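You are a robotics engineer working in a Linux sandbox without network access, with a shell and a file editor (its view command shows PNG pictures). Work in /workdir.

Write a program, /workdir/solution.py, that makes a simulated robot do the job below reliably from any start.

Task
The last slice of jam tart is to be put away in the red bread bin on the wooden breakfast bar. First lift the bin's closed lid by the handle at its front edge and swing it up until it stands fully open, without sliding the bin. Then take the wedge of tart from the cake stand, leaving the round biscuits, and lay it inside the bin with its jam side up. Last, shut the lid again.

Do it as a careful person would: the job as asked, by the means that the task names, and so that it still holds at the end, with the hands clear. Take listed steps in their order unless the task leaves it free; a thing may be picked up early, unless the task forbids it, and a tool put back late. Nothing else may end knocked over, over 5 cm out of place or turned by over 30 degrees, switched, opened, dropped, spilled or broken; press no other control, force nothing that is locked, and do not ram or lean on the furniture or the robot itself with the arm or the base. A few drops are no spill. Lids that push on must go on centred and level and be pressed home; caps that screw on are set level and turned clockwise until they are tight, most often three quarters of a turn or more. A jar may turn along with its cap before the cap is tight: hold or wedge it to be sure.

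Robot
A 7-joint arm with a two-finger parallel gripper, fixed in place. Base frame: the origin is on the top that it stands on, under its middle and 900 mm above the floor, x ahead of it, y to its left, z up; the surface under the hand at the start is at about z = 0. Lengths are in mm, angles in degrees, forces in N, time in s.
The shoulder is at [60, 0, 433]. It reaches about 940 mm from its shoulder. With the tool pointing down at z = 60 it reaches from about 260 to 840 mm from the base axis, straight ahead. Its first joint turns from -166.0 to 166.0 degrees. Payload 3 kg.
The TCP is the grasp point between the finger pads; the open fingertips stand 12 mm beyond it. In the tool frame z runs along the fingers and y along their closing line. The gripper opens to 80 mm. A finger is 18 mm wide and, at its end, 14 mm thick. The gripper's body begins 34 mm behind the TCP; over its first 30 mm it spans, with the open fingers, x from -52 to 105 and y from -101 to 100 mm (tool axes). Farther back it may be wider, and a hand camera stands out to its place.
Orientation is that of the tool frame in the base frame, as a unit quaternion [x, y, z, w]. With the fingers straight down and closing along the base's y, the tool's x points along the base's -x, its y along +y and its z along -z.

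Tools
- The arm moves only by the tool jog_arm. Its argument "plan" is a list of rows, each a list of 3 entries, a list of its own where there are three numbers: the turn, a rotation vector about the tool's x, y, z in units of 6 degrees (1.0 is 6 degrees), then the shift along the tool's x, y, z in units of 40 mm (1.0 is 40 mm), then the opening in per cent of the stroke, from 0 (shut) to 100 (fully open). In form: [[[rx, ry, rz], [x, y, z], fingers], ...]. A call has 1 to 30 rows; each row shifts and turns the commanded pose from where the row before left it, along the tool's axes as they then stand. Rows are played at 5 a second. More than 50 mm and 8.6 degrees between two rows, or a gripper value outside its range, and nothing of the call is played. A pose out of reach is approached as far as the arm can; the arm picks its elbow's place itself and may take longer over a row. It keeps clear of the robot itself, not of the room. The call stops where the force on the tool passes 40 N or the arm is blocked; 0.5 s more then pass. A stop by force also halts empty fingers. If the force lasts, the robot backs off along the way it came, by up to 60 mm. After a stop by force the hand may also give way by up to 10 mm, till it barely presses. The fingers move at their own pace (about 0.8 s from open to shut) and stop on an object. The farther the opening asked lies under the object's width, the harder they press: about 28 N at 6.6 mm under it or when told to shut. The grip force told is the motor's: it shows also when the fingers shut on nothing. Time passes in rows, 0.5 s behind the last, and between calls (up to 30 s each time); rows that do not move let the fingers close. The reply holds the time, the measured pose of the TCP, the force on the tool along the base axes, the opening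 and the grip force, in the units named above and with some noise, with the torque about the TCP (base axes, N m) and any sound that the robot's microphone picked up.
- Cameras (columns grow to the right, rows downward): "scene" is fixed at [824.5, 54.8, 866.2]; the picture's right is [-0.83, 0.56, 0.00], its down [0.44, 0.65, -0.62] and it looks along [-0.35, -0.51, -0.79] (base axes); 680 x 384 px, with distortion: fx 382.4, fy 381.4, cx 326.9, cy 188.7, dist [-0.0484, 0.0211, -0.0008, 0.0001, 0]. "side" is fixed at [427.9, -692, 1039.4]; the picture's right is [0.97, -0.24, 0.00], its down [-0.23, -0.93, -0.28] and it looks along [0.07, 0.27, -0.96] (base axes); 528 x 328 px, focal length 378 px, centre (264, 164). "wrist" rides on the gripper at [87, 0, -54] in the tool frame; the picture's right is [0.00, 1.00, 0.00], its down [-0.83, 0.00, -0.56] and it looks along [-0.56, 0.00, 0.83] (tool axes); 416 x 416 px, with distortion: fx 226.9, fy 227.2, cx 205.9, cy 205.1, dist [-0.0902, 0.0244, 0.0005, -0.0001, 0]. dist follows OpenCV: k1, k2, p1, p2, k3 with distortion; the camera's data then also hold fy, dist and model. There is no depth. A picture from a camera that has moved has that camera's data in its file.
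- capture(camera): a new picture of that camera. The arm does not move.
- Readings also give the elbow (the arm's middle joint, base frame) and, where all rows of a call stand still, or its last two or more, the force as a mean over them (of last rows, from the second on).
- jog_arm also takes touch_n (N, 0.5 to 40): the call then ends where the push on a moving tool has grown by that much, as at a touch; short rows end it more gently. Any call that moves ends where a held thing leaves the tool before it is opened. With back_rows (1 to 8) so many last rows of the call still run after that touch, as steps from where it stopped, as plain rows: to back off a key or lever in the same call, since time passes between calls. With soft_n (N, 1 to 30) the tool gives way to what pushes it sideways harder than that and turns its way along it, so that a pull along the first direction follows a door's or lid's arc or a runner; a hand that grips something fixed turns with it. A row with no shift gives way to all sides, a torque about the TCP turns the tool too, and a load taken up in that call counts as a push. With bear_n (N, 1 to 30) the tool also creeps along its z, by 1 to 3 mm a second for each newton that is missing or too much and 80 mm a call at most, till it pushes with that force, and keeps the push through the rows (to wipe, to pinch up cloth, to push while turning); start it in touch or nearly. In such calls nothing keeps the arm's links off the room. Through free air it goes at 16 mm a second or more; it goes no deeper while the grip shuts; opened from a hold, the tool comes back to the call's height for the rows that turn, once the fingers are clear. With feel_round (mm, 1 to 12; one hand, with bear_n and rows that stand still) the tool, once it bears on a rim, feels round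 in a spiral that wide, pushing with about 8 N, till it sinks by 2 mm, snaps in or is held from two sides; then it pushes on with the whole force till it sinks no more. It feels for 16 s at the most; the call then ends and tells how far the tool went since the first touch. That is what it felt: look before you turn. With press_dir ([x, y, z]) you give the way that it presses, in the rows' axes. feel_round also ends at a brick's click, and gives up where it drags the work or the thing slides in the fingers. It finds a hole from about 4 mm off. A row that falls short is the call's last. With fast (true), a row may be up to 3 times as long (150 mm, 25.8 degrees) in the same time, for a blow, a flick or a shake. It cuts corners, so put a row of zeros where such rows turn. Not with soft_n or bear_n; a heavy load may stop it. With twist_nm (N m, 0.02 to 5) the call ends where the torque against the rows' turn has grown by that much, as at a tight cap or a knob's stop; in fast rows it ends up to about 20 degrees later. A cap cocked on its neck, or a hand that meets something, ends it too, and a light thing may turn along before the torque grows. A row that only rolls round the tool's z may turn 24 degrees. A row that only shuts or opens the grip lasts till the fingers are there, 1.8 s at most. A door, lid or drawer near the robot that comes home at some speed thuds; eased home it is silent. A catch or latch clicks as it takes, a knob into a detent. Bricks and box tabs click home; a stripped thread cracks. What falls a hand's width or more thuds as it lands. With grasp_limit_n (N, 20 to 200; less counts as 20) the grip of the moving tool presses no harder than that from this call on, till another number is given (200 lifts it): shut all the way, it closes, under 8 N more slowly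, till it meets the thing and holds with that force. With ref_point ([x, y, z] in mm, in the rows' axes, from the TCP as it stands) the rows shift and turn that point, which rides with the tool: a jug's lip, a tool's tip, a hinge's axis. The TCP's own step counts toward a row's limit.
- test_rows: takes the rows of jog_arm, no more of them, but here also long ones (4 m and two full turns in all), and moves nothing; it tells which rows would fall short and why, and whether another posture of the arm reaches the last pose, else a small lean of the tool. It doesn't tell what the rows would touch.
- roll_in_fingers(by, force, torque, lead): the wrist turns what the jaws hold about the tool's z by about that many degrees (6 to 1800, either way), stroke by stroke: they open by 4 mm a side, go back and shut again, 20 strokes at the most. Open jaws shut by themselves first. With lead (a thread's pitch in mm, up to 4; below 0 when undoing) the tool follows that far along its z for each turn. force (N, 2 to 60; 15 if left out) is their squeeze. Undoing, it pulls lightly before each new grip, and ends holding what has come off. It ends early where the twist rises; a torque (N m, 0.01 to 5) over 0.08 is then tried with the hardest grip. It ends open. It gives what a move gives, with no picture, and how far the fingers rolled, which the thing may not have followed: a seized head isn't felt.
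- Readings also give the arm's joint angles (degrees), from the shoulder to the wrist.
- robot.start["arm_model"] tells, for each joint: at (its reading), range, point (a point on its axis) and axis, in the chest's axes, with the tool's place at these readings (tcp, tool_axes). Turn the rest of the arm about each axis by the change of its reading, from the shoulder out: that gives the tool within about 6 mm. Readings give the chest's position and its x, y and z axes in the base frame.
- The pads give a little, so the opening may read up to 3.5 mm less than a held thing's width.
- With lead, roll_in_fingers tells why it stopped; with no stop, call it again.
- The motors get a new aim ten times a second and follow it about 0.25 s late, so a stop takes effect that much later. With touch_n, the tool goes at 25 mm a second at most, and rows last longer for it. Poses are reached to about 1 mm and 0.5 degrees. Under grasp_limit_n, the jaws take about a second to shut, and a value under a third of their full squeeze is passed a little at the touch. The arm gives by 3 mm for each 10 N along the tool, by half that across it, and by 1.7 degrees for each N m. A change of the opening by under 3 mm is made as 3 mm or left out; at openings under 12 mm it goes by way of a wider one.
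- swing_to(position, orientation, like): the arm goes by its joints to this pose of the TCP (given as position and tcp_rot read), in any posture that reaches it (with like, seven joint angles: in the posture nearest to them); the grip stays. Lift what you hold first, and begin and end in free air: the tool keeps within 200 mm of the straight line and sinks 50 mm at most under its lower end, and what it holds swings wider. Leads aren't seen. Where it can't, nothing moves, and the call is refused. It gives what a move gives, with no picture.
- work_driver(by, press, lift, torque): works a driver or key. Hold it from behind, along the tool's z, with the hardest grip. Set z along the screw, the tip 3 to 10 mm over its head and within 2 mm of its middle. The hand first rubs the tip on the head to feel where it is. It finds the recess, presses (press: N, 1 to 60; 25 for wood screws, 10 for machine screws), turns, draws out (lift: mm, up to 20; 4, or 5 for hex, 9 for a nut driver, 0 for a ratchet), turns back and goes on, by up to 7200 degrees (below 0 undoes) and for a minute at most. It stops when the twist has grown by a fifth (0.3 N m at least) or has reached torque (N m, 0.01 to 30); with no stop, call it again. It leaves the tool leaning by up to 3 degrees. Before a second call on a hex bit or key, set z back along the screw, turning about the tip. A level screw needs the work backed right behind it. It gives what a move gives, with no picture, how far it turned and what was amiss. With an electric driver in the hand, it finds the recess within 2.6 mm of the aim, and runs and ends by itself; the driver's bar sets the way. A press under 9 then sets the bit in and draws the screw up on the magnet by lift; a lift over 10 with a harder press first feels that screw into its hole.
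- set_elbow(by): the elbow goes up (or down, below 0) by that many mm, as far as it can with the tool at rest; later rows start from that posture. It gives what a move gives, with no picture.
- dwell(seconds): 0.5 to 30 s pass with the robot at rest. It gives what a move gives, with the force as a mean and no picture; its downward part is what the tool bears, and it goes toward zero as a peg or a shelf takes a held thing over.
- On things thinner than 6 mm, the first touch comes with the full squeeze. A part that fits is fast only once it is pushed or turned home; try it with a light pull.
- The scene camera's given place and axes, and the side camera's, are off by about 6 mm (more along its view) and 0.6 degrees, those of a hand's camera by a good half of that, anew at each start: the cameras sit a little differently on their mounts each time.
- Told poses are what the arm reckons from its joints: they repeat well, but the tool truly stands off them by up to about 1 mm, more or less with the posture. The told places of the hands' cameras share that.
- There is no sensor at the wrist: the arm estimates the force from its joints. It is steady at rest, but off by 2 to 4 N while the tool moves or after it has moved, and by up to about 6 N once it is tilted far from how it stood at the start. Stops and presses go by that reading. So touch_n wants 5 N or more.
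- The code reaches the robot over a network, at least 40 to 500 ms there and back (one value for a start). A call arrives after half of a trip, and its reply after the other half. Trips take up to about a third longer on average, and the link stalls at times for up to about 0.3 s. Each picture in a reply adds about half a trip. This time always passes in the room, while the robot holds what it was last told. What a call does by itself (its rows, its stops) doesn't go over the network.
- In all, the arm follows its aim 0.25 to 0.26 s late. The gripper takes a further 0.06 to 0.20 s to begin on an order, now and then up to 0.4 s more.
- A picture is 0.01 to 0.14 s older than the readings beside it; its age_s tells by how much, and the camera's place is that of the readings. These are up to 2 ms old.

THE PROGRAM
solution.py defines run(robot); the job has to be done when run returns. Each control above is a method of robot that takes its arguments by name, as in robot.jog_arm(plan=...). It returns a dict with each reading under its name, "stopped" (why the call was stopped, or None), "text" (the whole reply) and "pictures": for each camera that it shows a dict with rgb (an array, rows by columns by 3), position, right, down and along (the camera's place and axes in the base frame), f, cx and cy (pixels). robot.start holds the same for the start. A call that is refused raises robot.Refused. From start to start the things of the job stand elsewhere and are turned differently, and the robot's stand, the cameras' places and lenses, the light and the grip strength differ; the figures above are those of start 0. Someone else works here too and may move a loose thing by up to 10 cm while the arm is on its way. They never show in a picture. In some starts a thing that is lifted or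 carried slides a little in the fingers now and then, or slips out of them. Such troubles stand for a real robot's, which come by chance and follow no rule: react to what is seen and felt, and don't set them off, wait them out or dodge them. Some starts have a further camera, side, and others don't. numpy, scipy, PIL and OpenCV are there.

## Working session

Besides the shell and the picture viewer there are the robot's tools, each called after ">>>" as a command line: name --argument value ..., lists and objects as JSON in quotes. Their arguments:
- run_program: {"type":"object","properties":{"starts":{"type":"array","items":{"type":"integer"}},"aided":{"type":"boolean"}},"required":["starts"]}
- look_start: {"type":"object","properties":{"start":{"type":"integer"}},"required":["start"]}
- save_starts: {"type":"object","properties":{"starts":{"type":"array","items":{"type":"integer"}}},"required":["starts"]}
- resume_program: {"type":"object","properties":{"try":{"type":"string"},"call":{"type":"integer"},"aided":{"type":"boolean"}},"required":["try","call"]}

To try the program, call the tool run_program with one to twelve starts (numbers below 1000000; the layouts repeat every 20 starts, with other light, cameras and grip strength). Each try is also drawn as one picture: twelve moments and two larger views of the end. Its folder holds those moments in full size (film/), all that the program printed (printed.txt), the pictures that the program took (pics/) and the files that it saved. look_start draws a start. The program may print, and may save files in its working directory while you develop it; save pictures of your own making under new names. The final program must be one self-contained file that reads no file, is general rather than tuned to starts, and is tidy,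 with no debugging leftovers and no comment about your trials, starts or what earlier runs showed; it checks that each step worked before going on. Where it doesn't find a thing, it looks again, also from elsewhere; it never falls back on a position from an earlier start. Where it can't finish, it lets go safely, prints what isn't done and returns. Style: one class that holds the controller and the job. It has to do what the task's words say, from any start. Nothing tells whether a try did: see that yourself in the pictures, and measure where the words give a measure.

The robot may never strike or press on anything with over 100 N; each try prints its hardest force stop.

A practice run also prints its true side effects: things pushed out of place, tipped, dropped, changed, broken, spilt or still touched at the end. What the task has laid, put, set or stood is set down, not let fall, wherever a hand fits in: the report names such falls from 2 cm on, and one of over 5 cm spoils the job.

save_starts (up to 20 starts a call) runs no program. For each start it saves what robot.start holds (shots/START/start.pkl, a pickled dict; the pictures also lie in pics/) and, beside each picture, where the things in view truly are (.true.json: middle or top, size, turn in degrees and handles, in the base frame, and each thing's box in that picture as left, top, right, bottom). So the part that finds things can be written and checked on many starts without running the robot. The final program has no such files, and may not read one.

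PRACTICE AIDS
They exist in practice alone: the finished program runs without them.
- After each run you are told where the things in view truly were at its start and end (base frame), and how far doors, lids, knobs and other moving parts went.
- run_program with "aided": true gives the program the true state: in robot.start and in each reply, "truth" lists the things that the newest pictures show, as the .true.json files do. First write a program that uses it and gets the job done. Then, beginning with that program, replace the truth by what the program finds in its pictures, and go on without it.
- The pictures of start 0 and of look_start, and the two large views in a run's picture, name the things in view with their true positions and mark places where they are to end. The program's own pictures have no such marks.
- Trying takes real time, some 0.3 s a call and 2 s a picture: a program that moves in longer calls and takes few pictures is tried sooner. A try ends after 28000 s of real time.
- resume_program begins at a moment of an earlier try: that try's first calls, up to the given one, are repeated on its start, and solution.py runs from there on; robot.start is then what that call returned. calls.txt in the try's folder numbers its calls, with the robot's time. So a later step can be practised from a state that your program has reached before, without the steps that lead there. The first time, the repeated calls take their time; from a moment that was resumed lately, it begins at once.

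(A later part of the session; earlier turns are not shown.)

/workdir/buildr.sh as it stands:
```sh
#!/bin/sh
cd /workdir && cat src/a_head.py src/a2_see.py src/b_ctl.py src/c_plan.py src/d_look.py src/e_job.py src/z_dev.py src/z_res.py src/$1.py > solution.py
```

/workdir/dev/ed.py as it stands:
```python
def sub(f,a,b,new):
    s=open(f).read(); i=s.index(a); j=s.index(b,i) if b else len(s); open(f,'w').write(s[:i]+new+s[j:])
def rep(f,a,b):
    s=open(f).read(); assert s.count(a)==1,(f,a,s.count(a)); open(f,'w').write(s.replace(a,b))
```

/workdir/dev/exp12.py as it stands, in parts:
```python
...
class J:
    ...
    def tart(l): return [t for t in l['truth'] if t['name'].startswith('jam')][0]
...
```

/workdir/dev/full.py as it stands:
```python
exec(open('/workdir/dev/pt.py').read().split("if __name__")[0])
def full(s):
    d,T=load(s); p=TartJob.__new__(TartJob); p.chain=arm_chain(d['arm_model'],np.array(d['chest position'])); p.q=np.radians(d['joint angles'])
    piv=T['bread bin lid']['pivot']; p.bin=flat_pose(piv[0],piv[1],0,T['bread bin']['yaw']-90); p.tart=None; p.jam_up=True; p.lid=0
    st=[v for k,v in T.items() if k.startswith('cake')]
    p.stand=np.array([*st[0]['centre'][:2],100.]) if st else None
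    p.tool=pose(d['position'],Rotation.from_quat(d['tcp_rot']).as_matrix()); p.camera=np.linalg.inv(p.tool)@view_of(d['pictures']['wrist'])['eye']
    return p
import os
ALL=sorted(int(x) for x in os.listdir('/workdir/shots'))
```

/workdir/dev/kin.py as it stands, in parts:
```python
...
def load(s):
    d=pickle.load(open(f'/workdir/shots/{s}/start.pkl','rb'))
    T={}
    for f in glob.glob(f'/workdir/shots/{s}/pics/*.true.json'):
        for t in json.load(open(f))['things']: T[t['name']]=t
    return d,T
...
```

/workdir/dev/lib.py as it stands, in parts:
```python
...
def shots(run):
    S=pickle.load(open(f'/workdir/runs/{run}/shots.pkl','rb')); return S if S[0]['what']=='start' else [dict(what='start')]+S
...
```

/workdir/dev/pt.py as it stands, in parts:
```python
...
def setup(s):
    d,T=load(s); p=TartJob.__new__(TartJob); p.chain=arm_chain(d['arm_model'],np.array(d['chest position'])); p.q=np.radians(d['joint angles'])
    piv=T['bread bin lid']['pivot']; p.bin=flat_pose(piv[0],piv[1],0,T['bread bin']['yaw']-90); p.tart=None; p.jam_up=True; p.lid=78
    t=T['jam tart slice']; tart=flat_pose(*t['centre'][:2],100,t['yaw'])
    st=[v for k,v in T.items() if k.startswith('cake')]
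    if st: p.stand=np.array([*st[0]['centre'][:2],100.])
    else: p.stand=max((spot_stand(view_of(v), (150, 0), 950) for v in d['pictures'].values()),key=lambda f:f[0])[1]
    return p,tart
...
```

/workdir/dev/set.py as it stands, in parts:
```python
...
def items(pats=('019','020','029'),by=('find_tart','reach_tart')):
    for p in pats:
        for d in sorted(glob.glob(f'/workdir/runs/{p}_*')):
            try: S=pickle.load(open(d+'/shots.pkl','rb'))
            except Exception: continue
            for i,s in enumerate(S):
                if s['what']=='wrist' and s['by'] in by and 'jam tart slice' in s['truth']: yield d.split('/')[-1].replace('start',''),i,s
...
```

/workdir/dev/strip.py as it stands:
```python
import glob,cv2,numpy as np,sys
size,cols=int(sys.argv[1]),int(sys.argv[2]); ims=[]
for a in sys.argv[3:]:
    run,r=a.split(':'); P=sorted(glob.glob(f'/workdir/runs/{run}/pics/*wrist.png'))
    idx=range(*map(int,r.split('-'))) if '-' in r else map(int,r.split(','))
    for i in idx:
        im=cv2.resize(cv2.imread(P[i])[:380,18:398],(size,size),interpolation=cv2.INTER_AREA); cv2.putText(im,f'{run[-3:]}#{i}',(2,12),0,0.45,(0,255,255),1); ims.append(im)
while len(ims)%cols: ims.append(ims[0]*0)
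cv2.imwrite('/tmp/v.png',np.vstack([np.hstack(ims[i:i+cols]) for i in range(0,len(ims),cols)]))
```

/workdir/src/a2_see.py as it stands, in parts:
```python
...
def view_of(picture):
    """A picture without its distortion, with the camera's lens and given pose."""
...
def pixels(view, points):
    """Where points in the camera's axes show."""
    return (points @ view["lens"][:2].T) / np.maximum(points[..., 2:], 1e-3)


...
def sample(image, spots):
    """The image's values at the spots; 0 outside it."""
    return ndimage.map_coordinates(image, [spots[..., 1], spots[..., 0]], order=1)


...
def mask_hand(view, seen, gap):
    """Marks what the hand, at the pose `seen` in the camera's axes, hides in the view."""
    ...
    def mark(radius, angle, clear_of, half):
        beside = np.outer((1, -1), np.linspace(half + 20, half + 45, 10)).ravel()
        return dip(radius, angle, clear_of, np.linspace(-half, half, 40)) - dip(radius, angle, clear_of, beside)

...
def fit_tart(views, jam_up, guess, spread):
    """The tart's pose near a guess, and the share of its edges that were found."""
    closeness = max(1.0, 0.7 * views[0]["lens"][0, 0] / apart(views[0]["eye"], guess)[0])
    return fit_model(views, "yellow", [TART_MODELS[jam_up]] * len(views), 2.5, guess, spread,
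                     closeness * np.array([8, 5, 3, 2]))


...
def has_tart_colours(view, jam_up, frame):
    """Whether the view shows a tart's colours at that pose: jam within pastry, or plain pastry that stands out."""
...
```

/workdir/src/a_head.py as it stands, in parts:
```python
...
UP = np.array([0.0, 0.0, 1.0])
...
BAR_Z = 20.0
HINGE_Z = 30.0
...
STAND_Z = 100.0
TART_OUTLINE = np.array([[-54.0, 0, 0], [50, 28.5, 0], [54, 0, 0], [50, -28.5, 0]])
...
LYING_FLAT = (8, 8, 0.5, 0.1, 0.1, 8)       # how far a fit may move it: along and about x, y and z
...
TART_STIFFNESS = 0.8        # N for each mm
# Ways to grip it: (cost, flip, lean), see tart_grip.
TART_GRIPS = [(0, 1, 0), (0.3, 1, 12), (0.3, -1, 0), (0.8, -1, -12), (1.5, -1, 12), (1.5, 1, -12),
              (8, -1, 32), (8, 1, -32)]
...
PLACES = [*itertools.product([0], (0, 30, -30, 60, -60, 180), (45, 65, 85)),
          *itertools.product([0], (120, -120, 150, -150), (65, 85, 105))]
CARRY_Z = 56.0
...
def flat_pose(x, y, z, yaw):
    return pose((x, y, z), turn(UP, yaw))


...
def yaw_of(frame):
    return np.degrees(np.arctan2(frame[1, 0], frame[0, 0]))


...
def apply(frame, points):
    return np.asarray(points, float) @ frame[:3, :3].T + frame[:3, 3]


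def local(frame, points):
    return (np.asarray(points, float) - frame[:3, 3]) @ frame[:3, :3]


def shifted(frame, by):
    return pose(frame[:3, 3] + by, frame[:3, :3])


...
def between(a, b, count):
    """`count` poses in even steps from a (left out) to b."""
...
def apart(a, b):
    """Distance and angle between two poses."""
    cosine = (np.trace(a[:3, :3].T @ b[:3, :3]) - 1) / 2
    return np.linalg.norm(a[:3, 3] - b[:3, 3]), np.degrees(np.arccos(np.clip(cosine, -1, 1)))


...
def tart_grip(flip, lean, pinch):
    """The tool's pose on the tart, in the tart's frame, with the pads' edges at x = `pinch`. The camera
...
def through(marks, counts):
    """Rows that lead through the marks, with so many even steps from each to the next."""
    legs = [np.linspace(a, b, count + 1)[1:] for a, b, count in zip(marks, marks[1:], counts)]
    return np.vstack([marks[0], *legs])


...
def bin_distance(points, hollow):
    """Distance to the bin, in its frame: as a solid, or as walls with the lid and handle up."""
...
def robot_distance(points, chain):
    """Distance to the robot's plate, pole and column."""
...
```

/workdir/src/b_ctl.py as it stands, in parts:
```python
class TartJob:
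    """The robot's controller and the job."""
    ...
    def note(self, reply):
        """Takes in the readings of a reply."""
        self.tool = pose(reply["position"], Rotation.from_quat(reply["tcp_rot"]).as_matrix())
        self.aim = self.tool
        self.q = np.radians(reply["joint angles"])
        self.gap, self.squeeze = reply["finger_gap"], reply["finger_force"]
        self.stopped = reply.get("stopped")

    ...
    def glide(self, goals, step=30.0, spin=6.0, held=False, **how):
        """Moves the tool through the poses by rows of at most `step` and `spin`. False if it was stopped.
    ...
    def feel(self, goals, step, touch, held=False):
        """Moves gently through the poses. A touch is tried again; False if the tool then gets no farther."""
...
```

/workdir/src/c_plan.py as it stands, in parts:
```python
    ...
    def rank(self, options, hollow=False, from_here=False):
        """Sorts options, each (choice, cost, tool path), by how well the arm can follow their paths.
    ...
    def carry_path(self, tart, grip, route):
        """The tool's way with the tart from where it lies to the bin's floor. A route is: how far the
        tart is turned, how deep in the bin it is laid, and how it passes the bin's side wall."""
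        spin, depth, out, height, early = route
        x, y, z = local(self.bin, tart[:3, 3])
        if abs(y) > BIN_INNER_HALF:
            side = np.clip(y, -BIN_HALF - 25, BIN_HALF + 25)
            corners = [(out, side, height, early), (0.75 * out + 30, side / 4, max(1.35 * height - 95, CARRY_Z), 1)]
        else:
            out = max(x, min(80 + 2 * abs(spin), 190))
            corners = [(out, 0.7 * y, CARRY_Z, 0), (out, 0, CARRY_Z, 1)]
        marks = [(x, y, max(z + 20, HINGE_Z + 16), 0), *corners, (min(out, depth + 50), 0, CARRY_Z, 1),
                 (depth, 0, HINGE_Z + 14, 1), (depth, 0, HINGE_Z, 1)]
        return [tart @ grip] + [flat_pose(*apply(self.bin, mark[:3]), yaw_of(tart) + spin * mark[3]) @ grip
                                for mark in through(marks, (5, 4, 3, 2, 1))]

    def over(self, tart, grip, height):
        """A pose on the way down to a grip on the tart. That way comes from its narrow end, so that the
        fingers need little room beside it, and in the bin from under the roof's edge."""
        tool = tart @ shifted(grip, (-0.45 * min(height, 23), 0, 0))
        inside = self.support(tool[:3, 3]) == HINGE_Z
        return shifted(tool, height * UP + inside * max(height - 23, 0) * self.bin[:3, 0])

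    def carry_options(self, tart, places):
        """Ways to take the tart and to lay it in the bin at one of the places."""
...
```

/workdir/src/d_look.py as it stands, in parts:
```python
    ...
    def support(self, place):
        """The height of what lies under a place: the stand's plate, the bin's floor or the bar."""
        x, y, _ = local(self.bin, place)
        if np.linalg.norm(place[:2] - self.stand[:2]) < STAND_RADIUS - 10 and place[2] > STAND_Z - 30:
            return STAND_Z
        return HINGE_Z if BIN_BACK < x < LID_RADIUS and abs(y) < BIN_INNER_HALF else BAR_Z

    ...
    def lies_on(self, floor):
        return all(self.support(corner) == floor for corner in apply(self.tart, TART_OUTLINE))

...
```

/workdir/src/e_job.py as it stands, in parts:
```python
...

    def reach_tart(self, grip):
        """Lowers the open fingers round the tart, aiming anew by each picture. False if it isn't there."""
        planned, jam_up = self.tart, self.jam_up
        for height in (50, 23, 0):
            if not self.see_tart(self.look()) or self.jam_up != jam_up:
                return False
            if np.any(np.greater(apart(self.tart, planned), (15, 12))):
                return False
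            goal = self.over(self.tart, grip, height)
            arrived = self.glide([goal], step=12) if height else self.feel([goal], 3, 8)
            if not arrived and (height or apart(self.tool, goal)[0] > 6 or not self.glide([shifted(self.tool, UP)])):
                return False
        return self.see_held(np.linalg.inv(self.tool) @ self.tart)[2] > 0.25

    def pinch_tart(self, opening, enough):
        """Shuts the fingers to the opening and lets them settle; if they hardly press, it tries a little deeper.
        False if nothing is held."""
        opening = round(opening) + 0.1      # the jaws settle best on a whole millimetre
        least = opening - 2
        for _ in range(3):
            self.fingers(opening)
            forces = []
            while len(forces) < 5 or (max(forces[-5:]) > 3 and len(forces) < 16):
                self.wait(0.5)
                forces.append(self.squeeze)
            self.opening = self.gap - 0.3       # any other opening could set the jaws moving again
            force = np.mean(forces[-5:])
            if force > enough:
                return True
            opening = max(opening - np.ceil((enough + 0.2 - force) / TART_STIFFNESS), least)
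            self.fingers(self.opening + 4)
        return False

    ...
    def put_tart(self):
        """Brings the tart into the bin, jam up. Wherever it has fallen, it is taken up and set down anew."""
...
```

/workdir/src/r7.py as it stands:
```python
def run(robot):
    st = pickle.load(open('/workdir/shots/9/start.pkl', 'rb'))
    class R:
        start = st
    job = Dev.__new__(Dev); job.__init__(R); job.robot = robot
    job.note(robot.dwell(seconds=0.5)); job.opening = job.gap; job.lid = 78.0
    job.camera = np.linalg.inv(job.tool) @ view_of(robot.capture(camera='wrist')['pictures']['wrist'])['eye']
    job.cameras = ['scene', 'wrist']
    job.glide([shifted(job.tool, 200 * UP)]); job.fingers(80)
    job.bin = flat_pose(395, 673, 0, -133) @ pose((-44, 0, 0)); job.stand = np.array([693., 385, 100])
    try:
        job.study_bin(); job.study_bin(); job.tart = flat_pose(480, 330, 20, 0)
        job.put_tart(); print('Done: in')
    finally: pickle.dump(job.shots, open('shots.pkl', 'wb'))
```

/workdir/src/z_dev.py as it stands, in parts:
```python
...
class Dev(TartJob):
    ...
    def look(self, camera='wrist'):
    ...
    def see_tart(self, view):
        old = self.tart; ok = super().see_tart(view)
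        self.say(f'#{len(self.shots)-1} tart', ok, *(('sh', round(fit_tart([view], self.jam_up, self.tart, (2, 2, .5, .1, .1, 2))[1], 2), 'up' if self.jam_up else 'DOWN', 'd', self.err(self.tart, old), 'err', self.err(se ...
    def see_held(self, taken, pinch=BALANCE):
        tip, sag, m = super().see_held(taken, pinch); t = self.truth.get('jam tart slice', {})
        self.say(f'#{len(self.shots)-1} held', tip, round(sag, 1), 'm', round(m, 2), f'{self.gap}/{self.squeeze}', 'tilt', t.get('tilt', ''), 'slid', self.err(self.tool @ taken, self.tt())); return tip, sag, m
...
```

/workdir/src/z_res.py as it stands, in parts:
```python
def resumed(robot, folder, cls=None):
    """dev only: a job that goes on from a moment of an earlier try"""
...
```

```bash
cd /workdir && cat > dev/replay.py <<'EOF'
exec(open('/workdir/dev/full.py').read())
import json
def pic(run,i):
    f=sorted(glob.glob(f'/workdir/runs/{run}/pics/*wrist.png'))[i]; d=json.load(open(f[:-3]+'json')); d['rgb']=cv2.imread(f)[:,:,::-1]; return d
def mkview(P,s,gap):
    v=view_of(P); v['hand']=v['eye']@np.linalg.inv(s['camera']); v['eye']=v['eye']@s['mount']; mask_hand(v,np.linalg.inv(s['camera']@s['mount']),gap); return v
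def job(s):
    p=TartJob.__new__(TartJob); p.bin,p.stand,p.tart,p.jam_up,p.lid=s['bin'],s['stand'],s['tart'],s['jam_up'],s['lid']; return p
EOF
cat > dev/rp1.py <<'EOF'
exec(open('/workdir/dev/replay.py').read())
np.set_printoptions(precision=1)
S=pickle.load(open('runs/073_start275/shots.pkl','rb')); s=S[11]; p=job(s); p.tart=None
for i in range(6,36):
    v=mkview(pic('072_start275',i),s,47); 
    if v['hand'][2,3]>260: v=mkview(pic('072_start275',i),s,80)
    old=p.tart; ok=p.see_tart(v)
    print(i,ok,v['hand'][:3,3],*(() if p.tart is None else (p.tart[:3,3],round(yaw_of(p.tart),1),p.jam_up,round(fit_tart([v],p.jam_up,p.tart,LYING_FLAT)[1],2),has_tart_colours(v,p.jam_up,p.tart))))
EOF
python3 dev/rp1.py; python3 dev/strip.py 330 4 072_start275:6,7,8,18,22,25,26,30
```

```text
6 False [643.6 370.9 341.2]
7 False [355.5 562.3 254. ]
8 True [362.7 352.8 253.7] [680.7 293.7 100. ] -37.8 True 0.86 True
9 True [509.2 188.  254.5] [682.3 293.4 100. ] -38.0 True 0.9 True
10 True [676.3 298.5 199.9] [681.9 293.5 100. ] -38.0 True 0.95 True
11 True [676.2 297.8 165.6] [681.7 293.6 100. ] -38.0 True 0.97 True
12 True [675.6 298.5 138. ] [681.5 293.7 100. ] -37.9 True 0.93 True
13 True [684.3 294.1 118.9] [681.5 294.  100. ] -37.9 True 0.87 True
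14 False [683.9 294.3 139.4] [681.5 294.  100. ] -37.9 True 0.19 False
15 False [358.  316.2 214.7] [681.5 294.  100. ] -37.9 True 0.27 False
16 True [704.3 270.3 340.9] [665.6 298.1 100. ] -33.8 True 0.92 True
17 True [659.4 302.6 200.2] [667.6 296.3 100. ] -34.1 True 0.96 True
18 True [661.1 301.  165.4] [697.9 297.1 100. ] -34.2 True 0.97 True
19 True [699.2 233.1 341.3] [696.9 298.4 100. ] -34.2 True 0.92 True
20 True [690.4 302.8 200.3] [698.1 296.8 100. ] -34.3 True 0.94 True
21 True [692.  300.6 165.5] [697.8 297.  100. ] -34.2 True 0.95 True
22 True [690.8 301.9 137.2] [697.6 297.4 100. ] -34.3 True 0.93 True
23 True [699.2 233.1 341.5] [696.8 298.6 100. ] -34.0 True 0.94 True
24 True [690.9 303.2 200. ] [698.3 296.8 100. ] -34.3 True 0.95 True
25 True [691.5 301.3 164.8] [698.4 296.7 100. ] -34.3 True 0.95 True
26 True [691.7 301.5 138.2] [697.7 297.1 100. ] -34.2 True 0.96 True
27 True [698.9 232.4 340.8] [697.1 298.5 100. ] -34.0 True 0.92 True
28 True [690.5 303.  200.2] [697.6 297.1 100. ] -34.3 True 0.96 True
29 True [690.9 301.9 165.2] [698.4 296.7 100. ] -34.2 True 0.94 True
30 True [691.4 300.5 138.3] [697.8 297.3 100. ] -34.2 True 0.95 True
31 True [699.  233.5 341.4] [697.2 298.6 100. ] -33.9 True 0.93 True
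32 True [690.8 303.  200.1] [698.4 296.9 100. ] -34.2 True 0.95 True
33 True [691.4 301.  165. ] [698.1 297.1 100. ] -34.2 True 0.95 True
34 True [691.3 301.9 138. ] [697.7 297.3 100. ] -34.1 True 0.94 True
35 True [700.1 295.6 118. ] [697.2 297.1 100. ] -34.1 True 0.86 True
```

View /tmp/v.png

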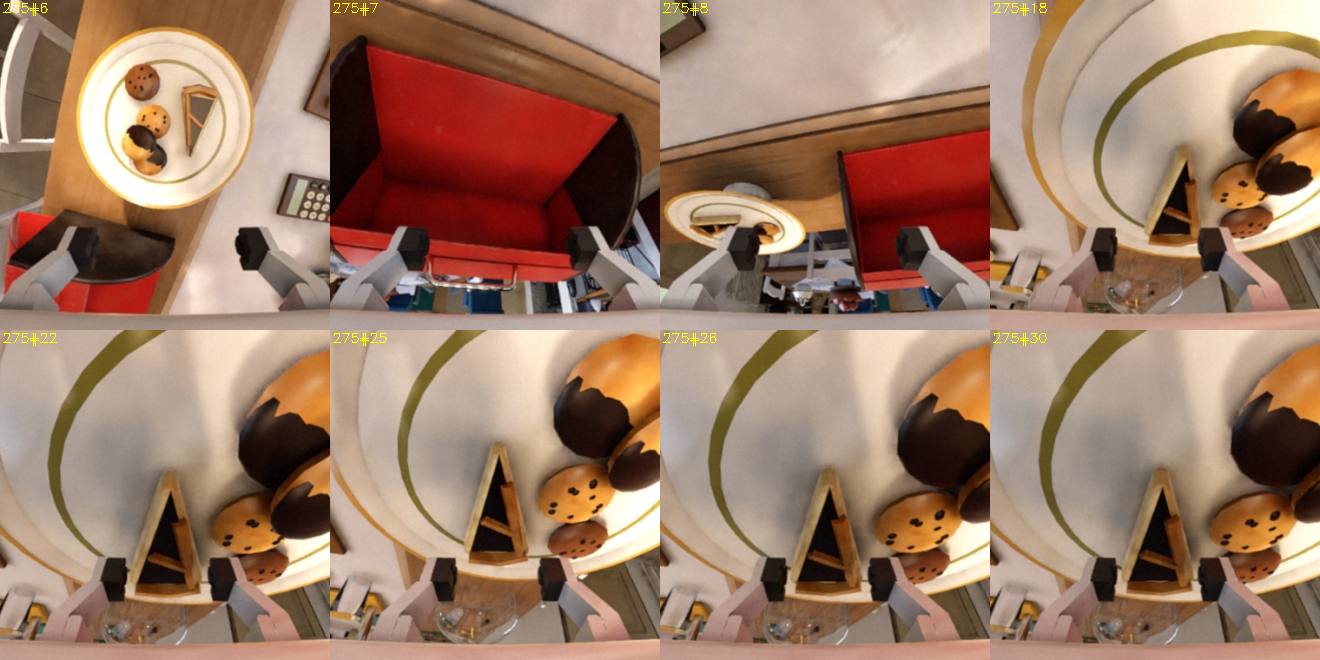

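```bash
cd /workdir && cat > dev/falls.py <<'EOF'
exec(open('/workdir/dev/full.py').read())
import multiprocessing as mp, sys
def mk(s):
    p,t=setup(s); p.balance=13; return p,t
def make():
    rng=np.random.default_rng(1); C=[]
    for s in range(20):
        p,t=mk(s); p.tart=t
        (g,route),_=p.rank(p.carry_options(t,PLACES),hollow=True)[0]
        way=p.carry_path(t,np.eye(4),route); n=0; print(s,np.round(route,1),round(p.costs[0],1),flush=True)
        while n<40:
            i=rng.integers(2,14); w=between(way[i],way[i+1],10)[rng.integers(10)]
            pos=w[:3,3]+np.append(rng.normal(0,18,2),0); yaw=yaw_of(w)+(rng.normal(0,25) if rng.random()<.85 else rng.uniform(0,360))
            z=p.support(pos)
            if z==BAR_Z and local(p.bin,pos)[0]>270: z=0
            f=flat_pose(*pos[:2],z,yaw); c=apply(f,through([*TART_OUTLINE,TART_OUTLINE[0]],(12,3,3,12)))
            if robot_distance(c,p.chain).min()<2 or bin_distance(local(p.bin,c+8*UP),True).min()<1: continue
            C.append((s,f)); n+=1
    pickle.dump(C,open('/workdir/dev/falls.pkl','wb'))
def cost(p,o):
    r=p.rank(o,hollow=True); return p.costs[0] if r else np.inf
def one(c):
    s,t=c; p,_=mk(s); p.tart=t
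    g=cost(p,[(0,c,[p.over(t,g,85),t@g,shifted(t@g,30*UP)]) for c,f,l in TART_GRIPS for g in [tart_grip(f,l,13)]])
    return g,(cost(p,p.carry_options(t,PLACES)) if g<999 else np.inf)
if __name__=='__main__':
    if not os.path.exists('/workdir/dev/falls.pkl'): make()
    C=pickle.load(open('/workdir/dev/falls.pkl','rb'))
    with mp.Pool() as pool: R=np.array(pool.map(one,C,chunksize=8))
    pickle.dump(R,open(f'/workdir/dev/falls_{sys.argv[1]}.pkl','wb')); S=np.array([c[0] for c in C])
    for s in range(20): print(s,'no grasp',np.isinf(R[S==s,0]).sum(),'no carry',np.isinf(R[S==s,1]).sum(),'dear',((R[S==s,1]>R[S==s,0]+12)&np.isfinite(R[S==s,1])).sum())
    print(np.isinf(R).mean(0)*100)
EOF
export OMP_NUM_THREADS=1 OPENBLAS_NUM_THREADS=1; time python3 dev/falls.py old
```

```text
0 [-95.  85. 285. 120.   1.] 7.3
1 [ 79.  85. 285. 120.   1.] 7.6
2 [ 28. 105. 285. 120.   1.] 22.9
3 [ 89.  85. 285. 120.   1.] 7.0
4 [ 78.  85. 285. 120.   1.] 7.0
5 [ 78.  85. 285. 120.   1.] 7.0
6 [ 78.  85. 285. 120.   1.] 7.9
7 [ 48. 105. 285. 120.   1.] 7.1
8 [ 86.  85. 285. 120.   1.] 6.6
9 [ 80.  85. 285. 120.   1.] 6.9
10 [ 48. 105. 285. 120.   1.] 7.6
11 [103. 105. 285. 120.   1.] 8.6
12 [108. 105. 285. 120.   1.] 8.5
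13 [ 73.  85. 285. 120.   1.] 8.6
14 [ 71.  85. 285. 120.   1.] 7.0
15 [ 80.  85. 285. 120.   1.] 7.0
16 [106. 105. 285. 120.   1.] 7.6
17 [ 48. 105. 285. 120.   1.] 7.1
18 [ 82.  85. 285. 120.   1.] 8.3
19 [108. 105. 285. 120.   1.] 7.8
Still running in the background as job /tmp/bash_jobs.1000/b82376c9d07e (pid 13148).
```

```bash
tail -21 /tmp/bash_jobs.1000/b82376c9d07e/stdout; cd /workdir; cat > dev/falls2.py <<'EOF'
exec(open('/workdir/dev/falls.py').read().split("if __name__")[0])
C=pickle.load(open('/workdir/dev/falls.pkl','rb')); R=pickle.load(open(f'/workdir/dev/falls_{sys.argv[1]}.pkl','rb'))
im=np.full((900,1200,3),255,np.uint8)
def px(x,y): return int((y+130)*2),int((x+20)*2)
P={s:mk(s)[0] for s in range(20)}
cv2.rectangle(im,px(-20,179),px(175,190),(0,0,0),-1)
for s,p in P.items():
    x,y,_=local(p.bin,p.stand); cv2.circle(im,px(x,abs(y)),300,(220,220,220),1)
for (s,t),r in zip(C,R):
    p=P[s]; side=np.sign(local(p.bin,p.stand)[1]); a,b=local(p.bin,apply(t,[(0,0,0),(-14,0,0)]))[:,:2]*(1,side)
    col=(0,0,255) if np.isinf(r[0]) else (255,0,0) if np.isinf(r[1]) else (150,220,150)
    cv2.circle(im,px(*a),3,col,-1); cv2.line(im,px(*a),px(*b),col,1)
    if col==(255,0,0): cv2.putText(im,str(s),px(*a),0,0.4,col)
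cv2.imwrite('/tmp/v.png',im)
EOF
python3 dev/falls2.py old
```

```text
0 no grasp 8 no carry 8 dear 0
1 no grasp 9 no carry 9 dear 0
2 no grasp 6 no carry 7 dear 0
3 no grasp 6 no carry 6 dear 0
4 no grasp 4 no carry 5 dear 0
5 no grasp 1 no carry 1 dear 1
6 no grasp 2 no carry 3 dear 6
7 no grasp 3 no carry 3 dear 0
8 no grasp 5 no carry 5 dear 0
9 no grasp 3 no carry 3 dear 0
10 no grasp 4 no carry 4 dear 0
11 no grasp 11 no carry 28 dear 7
12 no grasp 4 no carry 4 dear 0
13 no grasp 4 no carry 4 dear 0
14 no grasp 5 no carry 6 dear 0
15 no grasp 1 no carry 1 dear 0
16 no grasp 6 no carry 6 dear 0
17 no grasp 4 no carry 4 dear 1
18 no grasp 7 no carry 8 dear 19
19 no grasp 6 no carry 6 dear 0
[12. 15.]
```

View /tmp/v.png

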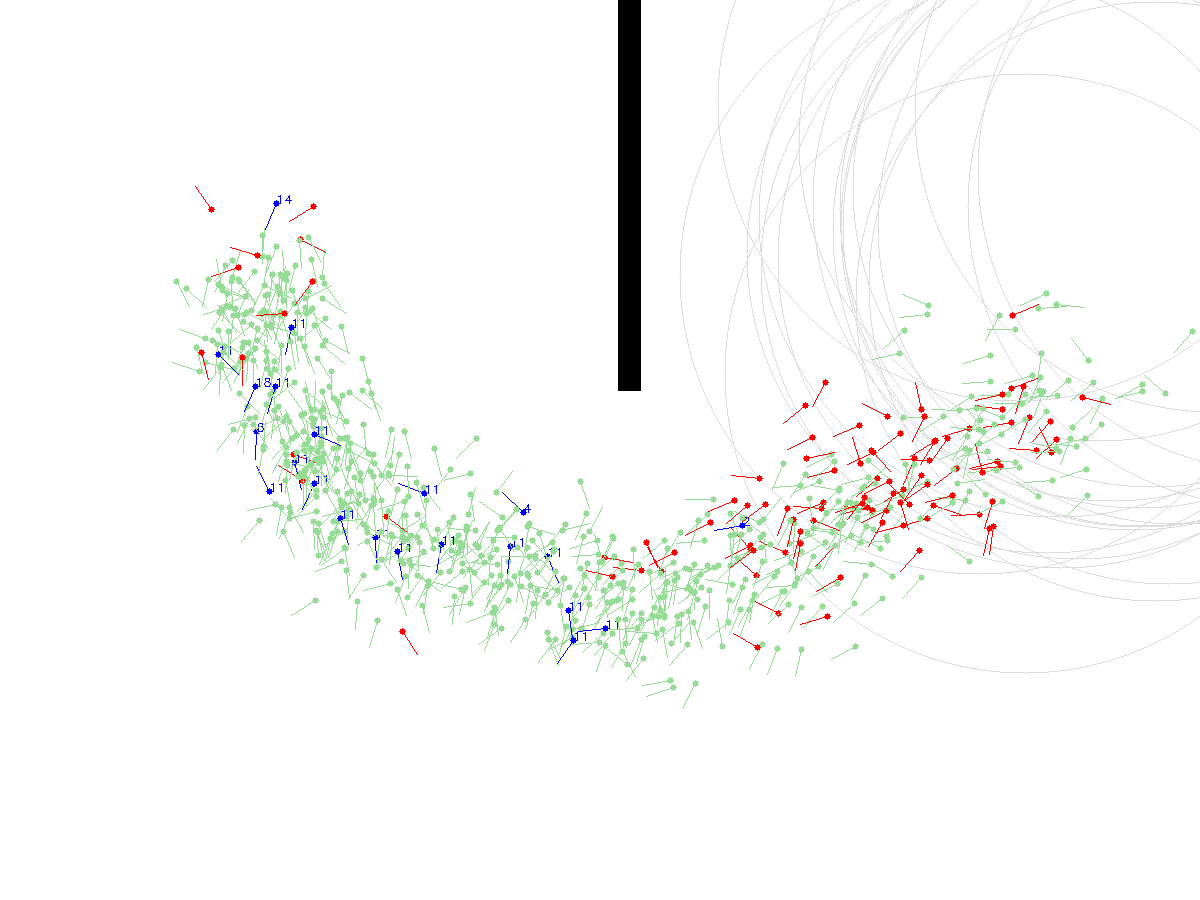

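```bash
cd /workdir && cat > dev/routes.py <<'EOF'
exec(open('/workdir/dev/falls.py').read().split("if __name__")[0])
C=pickle.load(open('/workdir/dev/falls.pkl','rb')); R=pickle.load(open('/workdir/dev/falls_old.pkl','rb'))
bad=[c for c,r in zip(C,R) if np.isfinite(r[0]) and np.isinf(r[1])]
class P2(TartJob):
    def carry_path(self, tart, grip, route):
        spin, depth, x1,y1,s1,x2,y2,y3 = route
        x, y, z = local(self.bin, tart[:3, 3]); side=np.sign(local(self.bin,self.stand)[1])
        marks = [(x, y, max(z + 20, HINGE_Z + 16), 0), (x1,y1*side,CARRY_Z,s1),(x2,y2*side,CARRY_Z,1), (min(x2, depth + 50), y3*side, CARRY_Z, 1),
                 (depth, y3*side, HINGE_Z + 14, 1), (depth, y3*side, HINGE_Z, 1)]
        return [tart @ grip] + [flat_pose(*apply(self.bin, mark[:3]), yaw_of(tart) + spin * mark[3]) @ grip for mark in through(marks, (5, 4, 3, 2, 1))]
CAND=[(*a,s,*b) for a in ((265,110),(240,80),(200,55)) for s in (0,.5,1) for b in ((190,45,0),(150,30,0),(190,55,40))]
def one(c):
    global PASSES
    s,t=c; p,_=mk(s); p.__class__=P2; p.tart=t; out=[]
    for k in CAND:
        PASSES=[(0,*k)]; out.append(cost(p,p.carry_options(t,PLACES)))
    return out
with mp.Pool() as pool: M=np.array(pool.map(one,bad,chunksize=1))
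for k,col in zip(CAND,M.T): print(f'{str(k):36s}',np.isfinite(col).sum(),*[f'{v:2.0f}' if v<999 else ' -' for v in col])
print(' '*39,*[f'{s:2d}' for s,_ in bad])
EOF
export OMP_NUM_THREADS=1 OPENBLAS_NUM_THREADS=1; time python3 dev/routes.py
```

```text
(265, 110, 0, 190, 45, 0)            16  -  - 18  - 16 25 19 24 22 13 26 20  - 10 28 28 27 15  - 25  - 16
(265, 110, 0, 150, 30, 0)            17  - 22 18  - 16 25 19 24 18 13 27 17  - 10 28 29 28 14  - 25  - 18
(265, 110, 0, 190, 55, 40)           10  -  - 18  - 22  - 21 27 20 13  - 21  - 13  -  -  - 14  -  -  - 12
(265, 110, 0.5, 190, 45, 0)          17  - 27 18  - 21 24 21 23 21 13 25 21  - 13 26 25 26 15  - 25  - 16
(265, 110, 0.5, 150, 30, 0)          12  - 26 18  - 21  - 20 22 21 13  - 17  - 12  -  -  - 14  - 25  - 18
(265, 110, 0.5, 190, 55, 40)         10  -  - 18  - 22  - 22 25 21 13  - 21  - 13  -  -  - 14  -  -  - 12
(265, 110, 1, 190, 45, 0)            15  -  - 18  - 23 24 23 24 22 13 25  -  - 15 26 25 26 14  - 23  - 18
(265, 110, 1, 150, 30, 0)            15  -  - 18  - 16 24 17 20 22 13 25  -  - 14 26 25 26 14  - 23  - 17
(265, 110, 1, 190, 55, 40)           9  -  - 18 24 22  - 21 25  - 13  -  -  - 14  -  -  - 13  -  -  - 12
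(240, 80, 0, 190, 45, 0)             16  -  - 18  - 20 25 19 21 20 14 26 20  - 16 27 27 27 15  - 26  - 18
(240, 80, 0, 150, 30, 0)             17  - 21 18  - 20 26 19 22 20 14 27 17  - 10 28 28 27 14  - 26  - 17
(240, 80, 0, 190, 55, 40)            10  -  - 18  - 25  - 21 26 20 14  - 20  - 16  -  -  - 14  -  -  - 12
(240, 80, 0.5, 190, 45, 0)           16  -  - 18  - 19 24 22 20 23 13 25 21  - 13 26 25 27 18  - 24  - 18
(240, 80, 0.5, 150, 30, 0)           17  - 25 18  - 19 24 22 21 21 14 25 17  - 13 26 25 27 17  - 24  - 17
(240, 80, 0.5, 190, 55, 40)          10  -  - 18  - 22  - 21 25 21 13  - 21  - 13  -  -  - 17  -  -  - 12
(240, 80, 1, 190, 45, 0)             9  -  - 18  - 24  - 22 24 23 14  -  -  - 20  -  -  - 16  -  -  - 18
(240, 80, 1, 150, 30, 0)             9  -  - 18  - 24  - 22 24 23 14  -  -  - 20  -  -  - 16  -  -  - 17
(240, 80, 1, 190, 55, 40)            5  -  - 18  -  -  -  -  -  - 14  -  -  - 20  -  -  - 15  -  -  - 12
(200, 55, 0, 190, 45, 0)             16  -  - 18  - 26 26 17 24 18 13 25 20  - 13 27 27 27 14  - 26  - 18
(200, 55, 0, 150, 30, 0)             16  -  - 18  - 27 26 17 23 18 13 27 17  - 13 27 27 27 14  - 25  - 18
(200, 55, 0, 190, 55, 40)            10  -  - 18  -  -  - 21 24 20 13  - 20  - 13  -  -  - 13  - 28  - 12
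(200, 55, 0.5, 190, 45, 0)           16  -  - 18  - 16 24 18 20 18 14 25 20  - 13 26 27 27 15  - 27  - 18
(200, 55, 0.5, 150, 30, 0)           17  - 22 18  - 16 24 18 21 18 13 25 17  - 13 26 27 27 15  - 27  - 18
(200, 55, 0.5, 190, 55, 40)          10  -  - 18  - 22  - 21 24 20 13  - 20  - 13  -  -  - 15  -  -  - 12
(200, 55, 1, 190, 45, 0)             15  -  - 18  - 21 24 21 21 22 13 25  -  - 14 26 25 27 18  - 26  - 16
(200, 55, 1, 150, 30, 0)             16  - 27 18  - 21 24 21 21 22 13 25  -  - 13 26 25 27 18  - 26  - 16
(200, 55, 1, 190, 55, 40)            9  -  - 18  - 22  - 21 26 22 13  -  -  - 13  -  -  - 18  -  -  - 12
                                         2  4  6 11 11 11 11 11 11 11 11 11 11 11 11 11 11 11 11 11 14 18
real	1m58.626s
user	3m43.924s
sys	0m2.901s
```

```bash
cd /workdir && python3 - <<'EOF'
L=open('runs/072_start275/calls.txt').read().splitlines(); n=-1
import glob
P=sorted(glob.glob('runs/072_start275/pics/*.png')); print([p.split('/')[-1] for p in P[:6]])
print(' | '.join(l.replace(' s ',' ') for l in L[78:125]))
EOF
cat src/r10.py; cat dev/ed.py
```

```text
['000_scene.png', '000_side.png', '000_wrist.png', '001_scene.png', '002_wrist.png', '003_side.png']
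79 121.0 jog_arm | 80 121.1 capture | 81 124.1 jog_arm | 82 125.3 jog_arm | 83 126.5 jog_arm | 84 128.3 swing_to | 85 129.7 swing_to | 86 129.8 capture | 87 133.7 swing_to | 88 135.2 swing_to | 89 135.4 test_rows | 90 135.5 capture | 91 136.8 jog_arm | 92 136.9 capture | 93 138.2 jog_arm | 94 138.3 capture | 95 140.7 jog_arm | 96 142.1 jog_arm | 97 143.4 jog_arm | 98 144.7 jog_arm | 99 145.9 jog_arm | 100 147.6 swing_to | 101 149.1 swing_to | 102 149.2 capture | 103 152.9 swing_to | 104 154.4 swing_to | 105 154.5 test_rows | 106 154.6 capture | 107 155.9 jog_arm | 108 156.0 capture | 109 157.3 jog_arm | 110 157.4 capture | 111 159.8 jog_arm | 112 161.2 jog_arm | 113 162.5 jog_arm | 114 163.8 jog_arm | 115 164.8 jog_arm | 116 166.6 swing_to | 117 168.0 swing_to | 118 168.2 capture | 119 171.7 swing_to | 120 173.1 swing_to | 121 173.2 test_rows | 122 173.3 capture | 123 174.6 jog_arm | 124 174.7 capture | 125 176.0 jog_arm
def run(robot):
    job = Dev.__new__(Dev); job.__init__(robot)
    job.survey(with_stand=True); job.study_bin()
    print(job.tool[:3,3], np.degrees(job.q))
def sub(f,a,b,new):
    s=open(f).read(); i=s.index(a); j=s.index(b,i) if b else len(s); open(f,'w').write(s[:i]+new+s[j:])
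def rep(f,a,b):
    s=open(f).read(); assert s.count(a)==1,(f,a,s.count(a)); open(f,'w').write(s.replace(a,b))
```

```bash
cd /workdir && cat > src/r11.py <<'EOF'
def run(robot):
    job = resumed(robot, '073_start275'); job.opening = 47.0
    job.see_tart(job.look()); grip = tart_grip(1, 12, 13)
    def show(tag):
        r = robot.dwell(seconds=0.5); job.note(r)
        print(tag, local(job.tart, job.tool[:3, 3]), 'F', np.array(r['ft_force']) @ job.tart[:3, :3], 'M', 100 * np.array(r['moment']) @ job.tart[:3, :3])
    show('above'); goal = job.over(job.tart, grip, 0); print(grip[:3, 3])
    for i in range(3):
        ok = job.glide([goal], step=3, touch_n=8); print(ok, job.text[-330:] if not i else ''); show('down')
    job.look()
    job.glide([shifted(job.tool, UP)]); show('up1'); job.glide([shifted(job.tool, UP)]); show('up2')
    job.glide([shifted(job.tool, 25 * UP)]); show('up'); job.look()
EOF
./buildr.sh r11
```

```text
(no output)
```

>>> resume_program --try "072_start275" --call 80 --aided true

```text
start 275: the program ran to its end; ended at 142 s after 17 calls; force stops 0; side effects: none; picture: runs/074_start275/film.png
truly, at the start (base frame, mm): bread bin lid middle [385.0, 621.0, 136.0], turned to -0.0 degrees (shut 0.0, open 78.0); jam tart slice middle [681.0, 292.0, 109.0], turned -36.0 degrees; bread bin middle [433.0, 667.0, 113.0], turned -46.0 degrees; calculator key 7 middle [365.0, 146.0, 16.0], slid to -0.0 (shut 0.0, open 3.0); calculator key 8 middle [384.0, 131.0, 16.0], slid to -0.0 (shut 0.0, open 3.0); calculator key 4 middle [350.0, 128.0, 16.0], slid to -0.0 (shut 0.0, open 3.0); calculator key 9 middle [402.0, 116.0, 16.0], slid to -0.0 (shut 0.0, open 3.0); calculator key 5 middle [368.0, 112.0, 16.0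], slid to -0.0 (shut 0.0, open 3.0); dipped biscuit middle [667.0, 386.0, 106.0], turned -68.0 degrees; calculator key 1 middle [334.0, 109.0, 16.0], slid to -0.0 (shut 0.0, open 3.0); calculator key 6 middle [387.0, 97.0, 16.0], slid to -0.0 (shut 0.0, open 3.0); calculator divide key middle [421.0, 100.0, 16.0], slid to -0.0 (shut 0.0, open 3.0); calculator middle [384.0, 113.0, 7.0], turned -40.0 degrees; calculator key 2 middle [352.0, 93.0, 16.0], slid to -0.0 (shut 0.0, open 3.0); calculator clear key middle [318.0, 90.0, 16.0], slid to -0.0 (shut 0.0, open 3.0); calculator times key middle [405.0, 81.0, 16.0], slid to -0.0 (shut 0.0, open 3.0)
truly, at the end (base frame, mm): bread bin lid middle [523.0, 753.0, 160.0], turned to 77.9 degrees (shut 0.0, open 78.0); jam tart slice middle [697.0, 295.0, 109.0], turned -32.0 degrees; bread bin top [439.0, 673.0, 30.0], turned -46.0 degrees; bread bin middle [433.0, 667.0, 113.0], turned -46.0 degrees; chocolate chip biscuit middle [723.0, 353.0, 106.0], turned -68.0 degrees; cake stand middle [702.0, 335.0, 63.0], turned -48.0 degrees; cocoa biscuit middle [777.0, 334.0, 106.0], turned -68.0 degrees; dipped biscuit middle [667.0, 386.0, 106.0], turned -68.0 degrees; dipped biscuit middle [708.0, 402.0, 112.0], turned -72.0 degrees; hard cheese piece middle [573.0, 1.0, 25.0], turned -36.0 degrees; calculator divide key middle [421.0, 100.0, 16.0], slid to -0.0 (shut 0.0, open 3.0); calculator key 9 middle [402.0, 116.0, 16.0], slid to -0.0 (shut 0.0, open 3.0); calculator key 8 middle [384.0, 131.0, 16.0], slid to -0.0 (shut 0.0, open 3.0); calculator times key middle [405.0, 81.0, 16.0], slid to -0.0 (shut 0.0, open 3.0); hard cheese piece middle [631.0, -63.0, 25.0], turned -37.0 degrees; calculator key 7 middle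 [365.0, 146.0, 16.0], slid to -0.0 (shut 0.0, open 3.0)
truly, parts that move: bread bin lid turns from 0 (shut) to 78 (open) degrees: -0 at the start, -0 to 78 on the way, 77.9 at the end; calculator key 7 slides from 0 (shut) to 3 (open) mm: -0 at the start, -0 to -0 on the way, -0 at the end; calculator key 8 slides from 0 (shut) to 3 (open) mm: -0 at the start, -0 to -0 on the way, -0 at the end; calculator key 4 slides from 0 (shut) to 3 (open) mm: -0 at the start, -0 to -0 on the way, -0 at the end; calculator key 9 slides from 0 (shut) to 3 (open) mm: -0 at the start, -0 to -0 on the way, -0 at the end; calculator key 5 slides from 0 (shut) to 3 (open) mm: -0 at the start, -0 to -0 on the way, -0 at the end; calculator key 1 slides from 0 (shut) to 3 (open) mm: -0 at the start, -0 to -0 on the way, -0 at the end; calculator key 6 slides from 0 (shut) to 3 (open) mm: -0 at the start, -0 to -0 on the way, -0 at the end
above [-33.  -17.6  65.6] F [-1.3 -1.   0.7] M [14.7 -2.1 19. ]
[ 2.4  0.  15.1]
False w: [340.0, 96.9, 569.8]
joints allow a turn about the tool's z of: [80.0, -300.0]
chest position: [-0.1, 0.1, 433.1]
chest axes: [[1.0, 0.0, 0.0], [0.0, 1.0, 0.0], [0.0, 0.0, 1.0]]
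stopped in row 21: the force on the tool changed by as much as was asked; the commanded pose now lies on the row's line, as far along as the tool got
down [-1.7 -0.6 24. ] F [-1.   1.8  2.5] M [-6.2  9.1  2. ]
False 
down [-1.  -0.5 24. ] F [-1.2  1.1  3.7] M [17.7  9.6  1. ]
False 
down [-1.5 -1.3 22.7] F [ 2.1 -1.1  1.7] M [ 3.2 16.7 17. ]
up1 [-1.  -0.6 23.8] F [-1.6 -1.2 -0.6] M [  2.1 -22.7  10. ]
up2 [-1.  -0.6 24.7] F [-0.9 -1.1 -0.8] M [  2.  -11.9  11. ]
up [-1.3 -0.5 49.8] F [-0.4 -0.1  0.8] M [-1.1  1.7 -8. ]
```

```bash
cd /workdir && python3 - <<'EOF'
import sys; sys.path.insert(0,'dev')
from ed import *
rep('src/c_plan.py','''        else:
            out = max(x, min(80 + 2 * abs(spin), 190))
''','''        elif early:
            out, side = 150, np.sign(local(self.bin, self.stand)[1])
            corners = [(np.clip(x, 200, 240), 70 * side, CARRY_Z, early), (out, 30 * side, CARRY_Z, 1)]
        else:
            out = max(x, min(80 + 2 * abs(spin), 190))
''')
sub('src/e_job.py','    def reach_tart','    def pinch_tart','''    def reach_tart(self, grip):
        """Lowers the open fingers round the tart, aiming anew by each picture. False if they don't get there."""
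        planned, jam_up = self.tart, self.jam_up
        for height in (50, 23, 0):
            view = self.look()
            if not self.see_tart(view) or self.jam_up != jam_up:
                return False
            if np.any(np.greater(apart(self.tart, planned), (15, 12))):
                return False
            goal = self.over(self.tart, grip, height)
            if height and not self.glide([goal], step=12):
                return False
        if not self.feel([goal], 3, 8):
            barred = apart(self.tool, goal)[0] > 6
            eased = self.glide([shifted(self.tool, UP)])
            if barred and self.lies_on(STAND_Z):
                self.draw_aside(view)
            if barred or not eased:
                return False
        return self.see_held(np.linalg.inv(self.tool) @ self.tart)[2] > 0.25

    def draw_aside(self, view):
        """Where a finger has come down on a biscuit, slides the tart toward the side where the plate is barer."""
        beside = apply(self.tart, [BESIDE_PINCH, BESIDE_PINCH * (1, -1, 1)])
        left, right = sample(view["light"] - view["tint"], pixels(view, local(view["eye"], beside))).mean(axis=1)
        self.feel([shifted(self.tool, UP + 16 * np.sign(left - right) * self.tart[:3, 1])], 3, 6)

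''')
rep('src/a_head.py','''# Ways to grip it:''','''BESIDE_PINCH = np.array(list(itertools.product(range(-15, 26, 2), range(28, 57, 2), [6])))
# Ways to grip it:''')
EOF
cat > src/r11.py <<'EOF'
def run(robot):
    job = resumed(robot, '073_start275'); job.opening = 47.0
    try: job.put_tart(); print('Done: in')
    finally: pickle.dump(job.shots, open('shots.pkl', 'wb'))
EOF
./buildr.sh r11
```

```text
(no output)
```

>>> resume_program --try "072_start275" --call 80 --aided true

```text
start 275: the program ran to its end; ended at 247 s after 95 calls; force stops 0; side effects: none; picture: runs/075_start275/film.png
truly, at the start (base frame, mm): bread bin lid middle [385.0, 621.0, 136.0], turned to -0.0 degrees (shut 0.0, open 78.0); jam tart slice middle [681.0, 292.0, 109.0], turned -36.0 degrees; bread bin middle [433.0, 667.0, 113.0], turned -46.0 degrees; calculator key 7 middle [365.0, 146.0, 16.0], slid to -0.0 (shut 0.0, open 3.0); calculator key 8 middle [384.0, 131.0, 16.0], slid to -0.0 (shut 0.0, open 3.0); calculator key 4 middle [350.0, 128.0, 16.0], slid to -0.0 (shut 0.0, open 3.0); calculator key 9 middle [402.0, 116.0, 16.0], slid to -0.0 (shut 0.0, open 3.0); calculator key 5 middle [368.0, 112.0, 16.0], slid to -0.0 (shut 0.0, open 3.0); dipped biscuit middle [667.0, 386.0, 106.0], turned -68.0 degrees; calculator key 1 middle [334.0, 109.0, 16.0], slid to -0.0 (shut 0.0, open 3.0); calculator key 6 middle [387.0, 97.0, 16.0], slid to -0.0 (shut 0.0, open 3.0); calculator divide key middle [421.0, 100.0, 16.0], slid to -0.0 (shut 0.0, open 3.0); calculator middle [384.0, 113.0, 7.0], turned -40.0 degrees; calculator key 2 middle [352.0, 93.0, 16.0], slid to -0.0 (shut 0.0, open 3.0); calculator clear key middle [318.0, 90.0, 16.0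], slid to -0.0 (shut 0.0, open 3.0); calculator times key middle [405.0, 81.0, 16.0], slid to -0.0 (shut 0.0, open 3.0)
truly, at the end (base frame, mm): bread bin lid middle [523.0, 753.0, 160.0], turned to 78.0 degrees (shut 0.0, open 78.0); jam tart slice middle [405.0, 638.0, 39.0], turned 46.0 degrees; bread bin top [439.0, 673.0, 30.0], turned -46.0 degrees; bread bin middle [433.0, 667.0, 113.0], turned -46.0 degrees; dipped biscuit middle [667.0, 386.0, 106.0], turned -68.0 degrees
truly, parts that move: bread bin lid turns from 0 (shut) to 78 (open) degrees: -0 at the start, -0 to 78 on the way, 78 at the end; calculator key 7 slides from 0 (shut) to 3 (open) mm: -0 at the start, -0 to -0 on the way, -0 at the end; calculator key 8 slides from 0 (shut) to 3 (open) mm: -0 at the start, -0 to -0 on the way, -0 at the end; calculator key 4 slides from 0 (shut) to 3 (open) mm: -0 at the start, -0 to -0 on the way, -0 at the end; calculator key 9 slides from 0 (shut) to 3 (open) mm: -0 at the start, -0 to -0 on the way, -0 at the end; calculator key 5 slides from 0 (shut) to 3 (open) mm: -0 at the start, -0 to -0 on the way, -0 at the end; calculator key 1 slides from 0 (shut) to 3 (open) mm: -0 at the start, -0 to -0 on the way, -0 at the end; calculator key 6 slides from 0 (shut) to 3 (open) mm: -0 at the start, -0 to -0 on the way, -0 at the end
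Done: in
```

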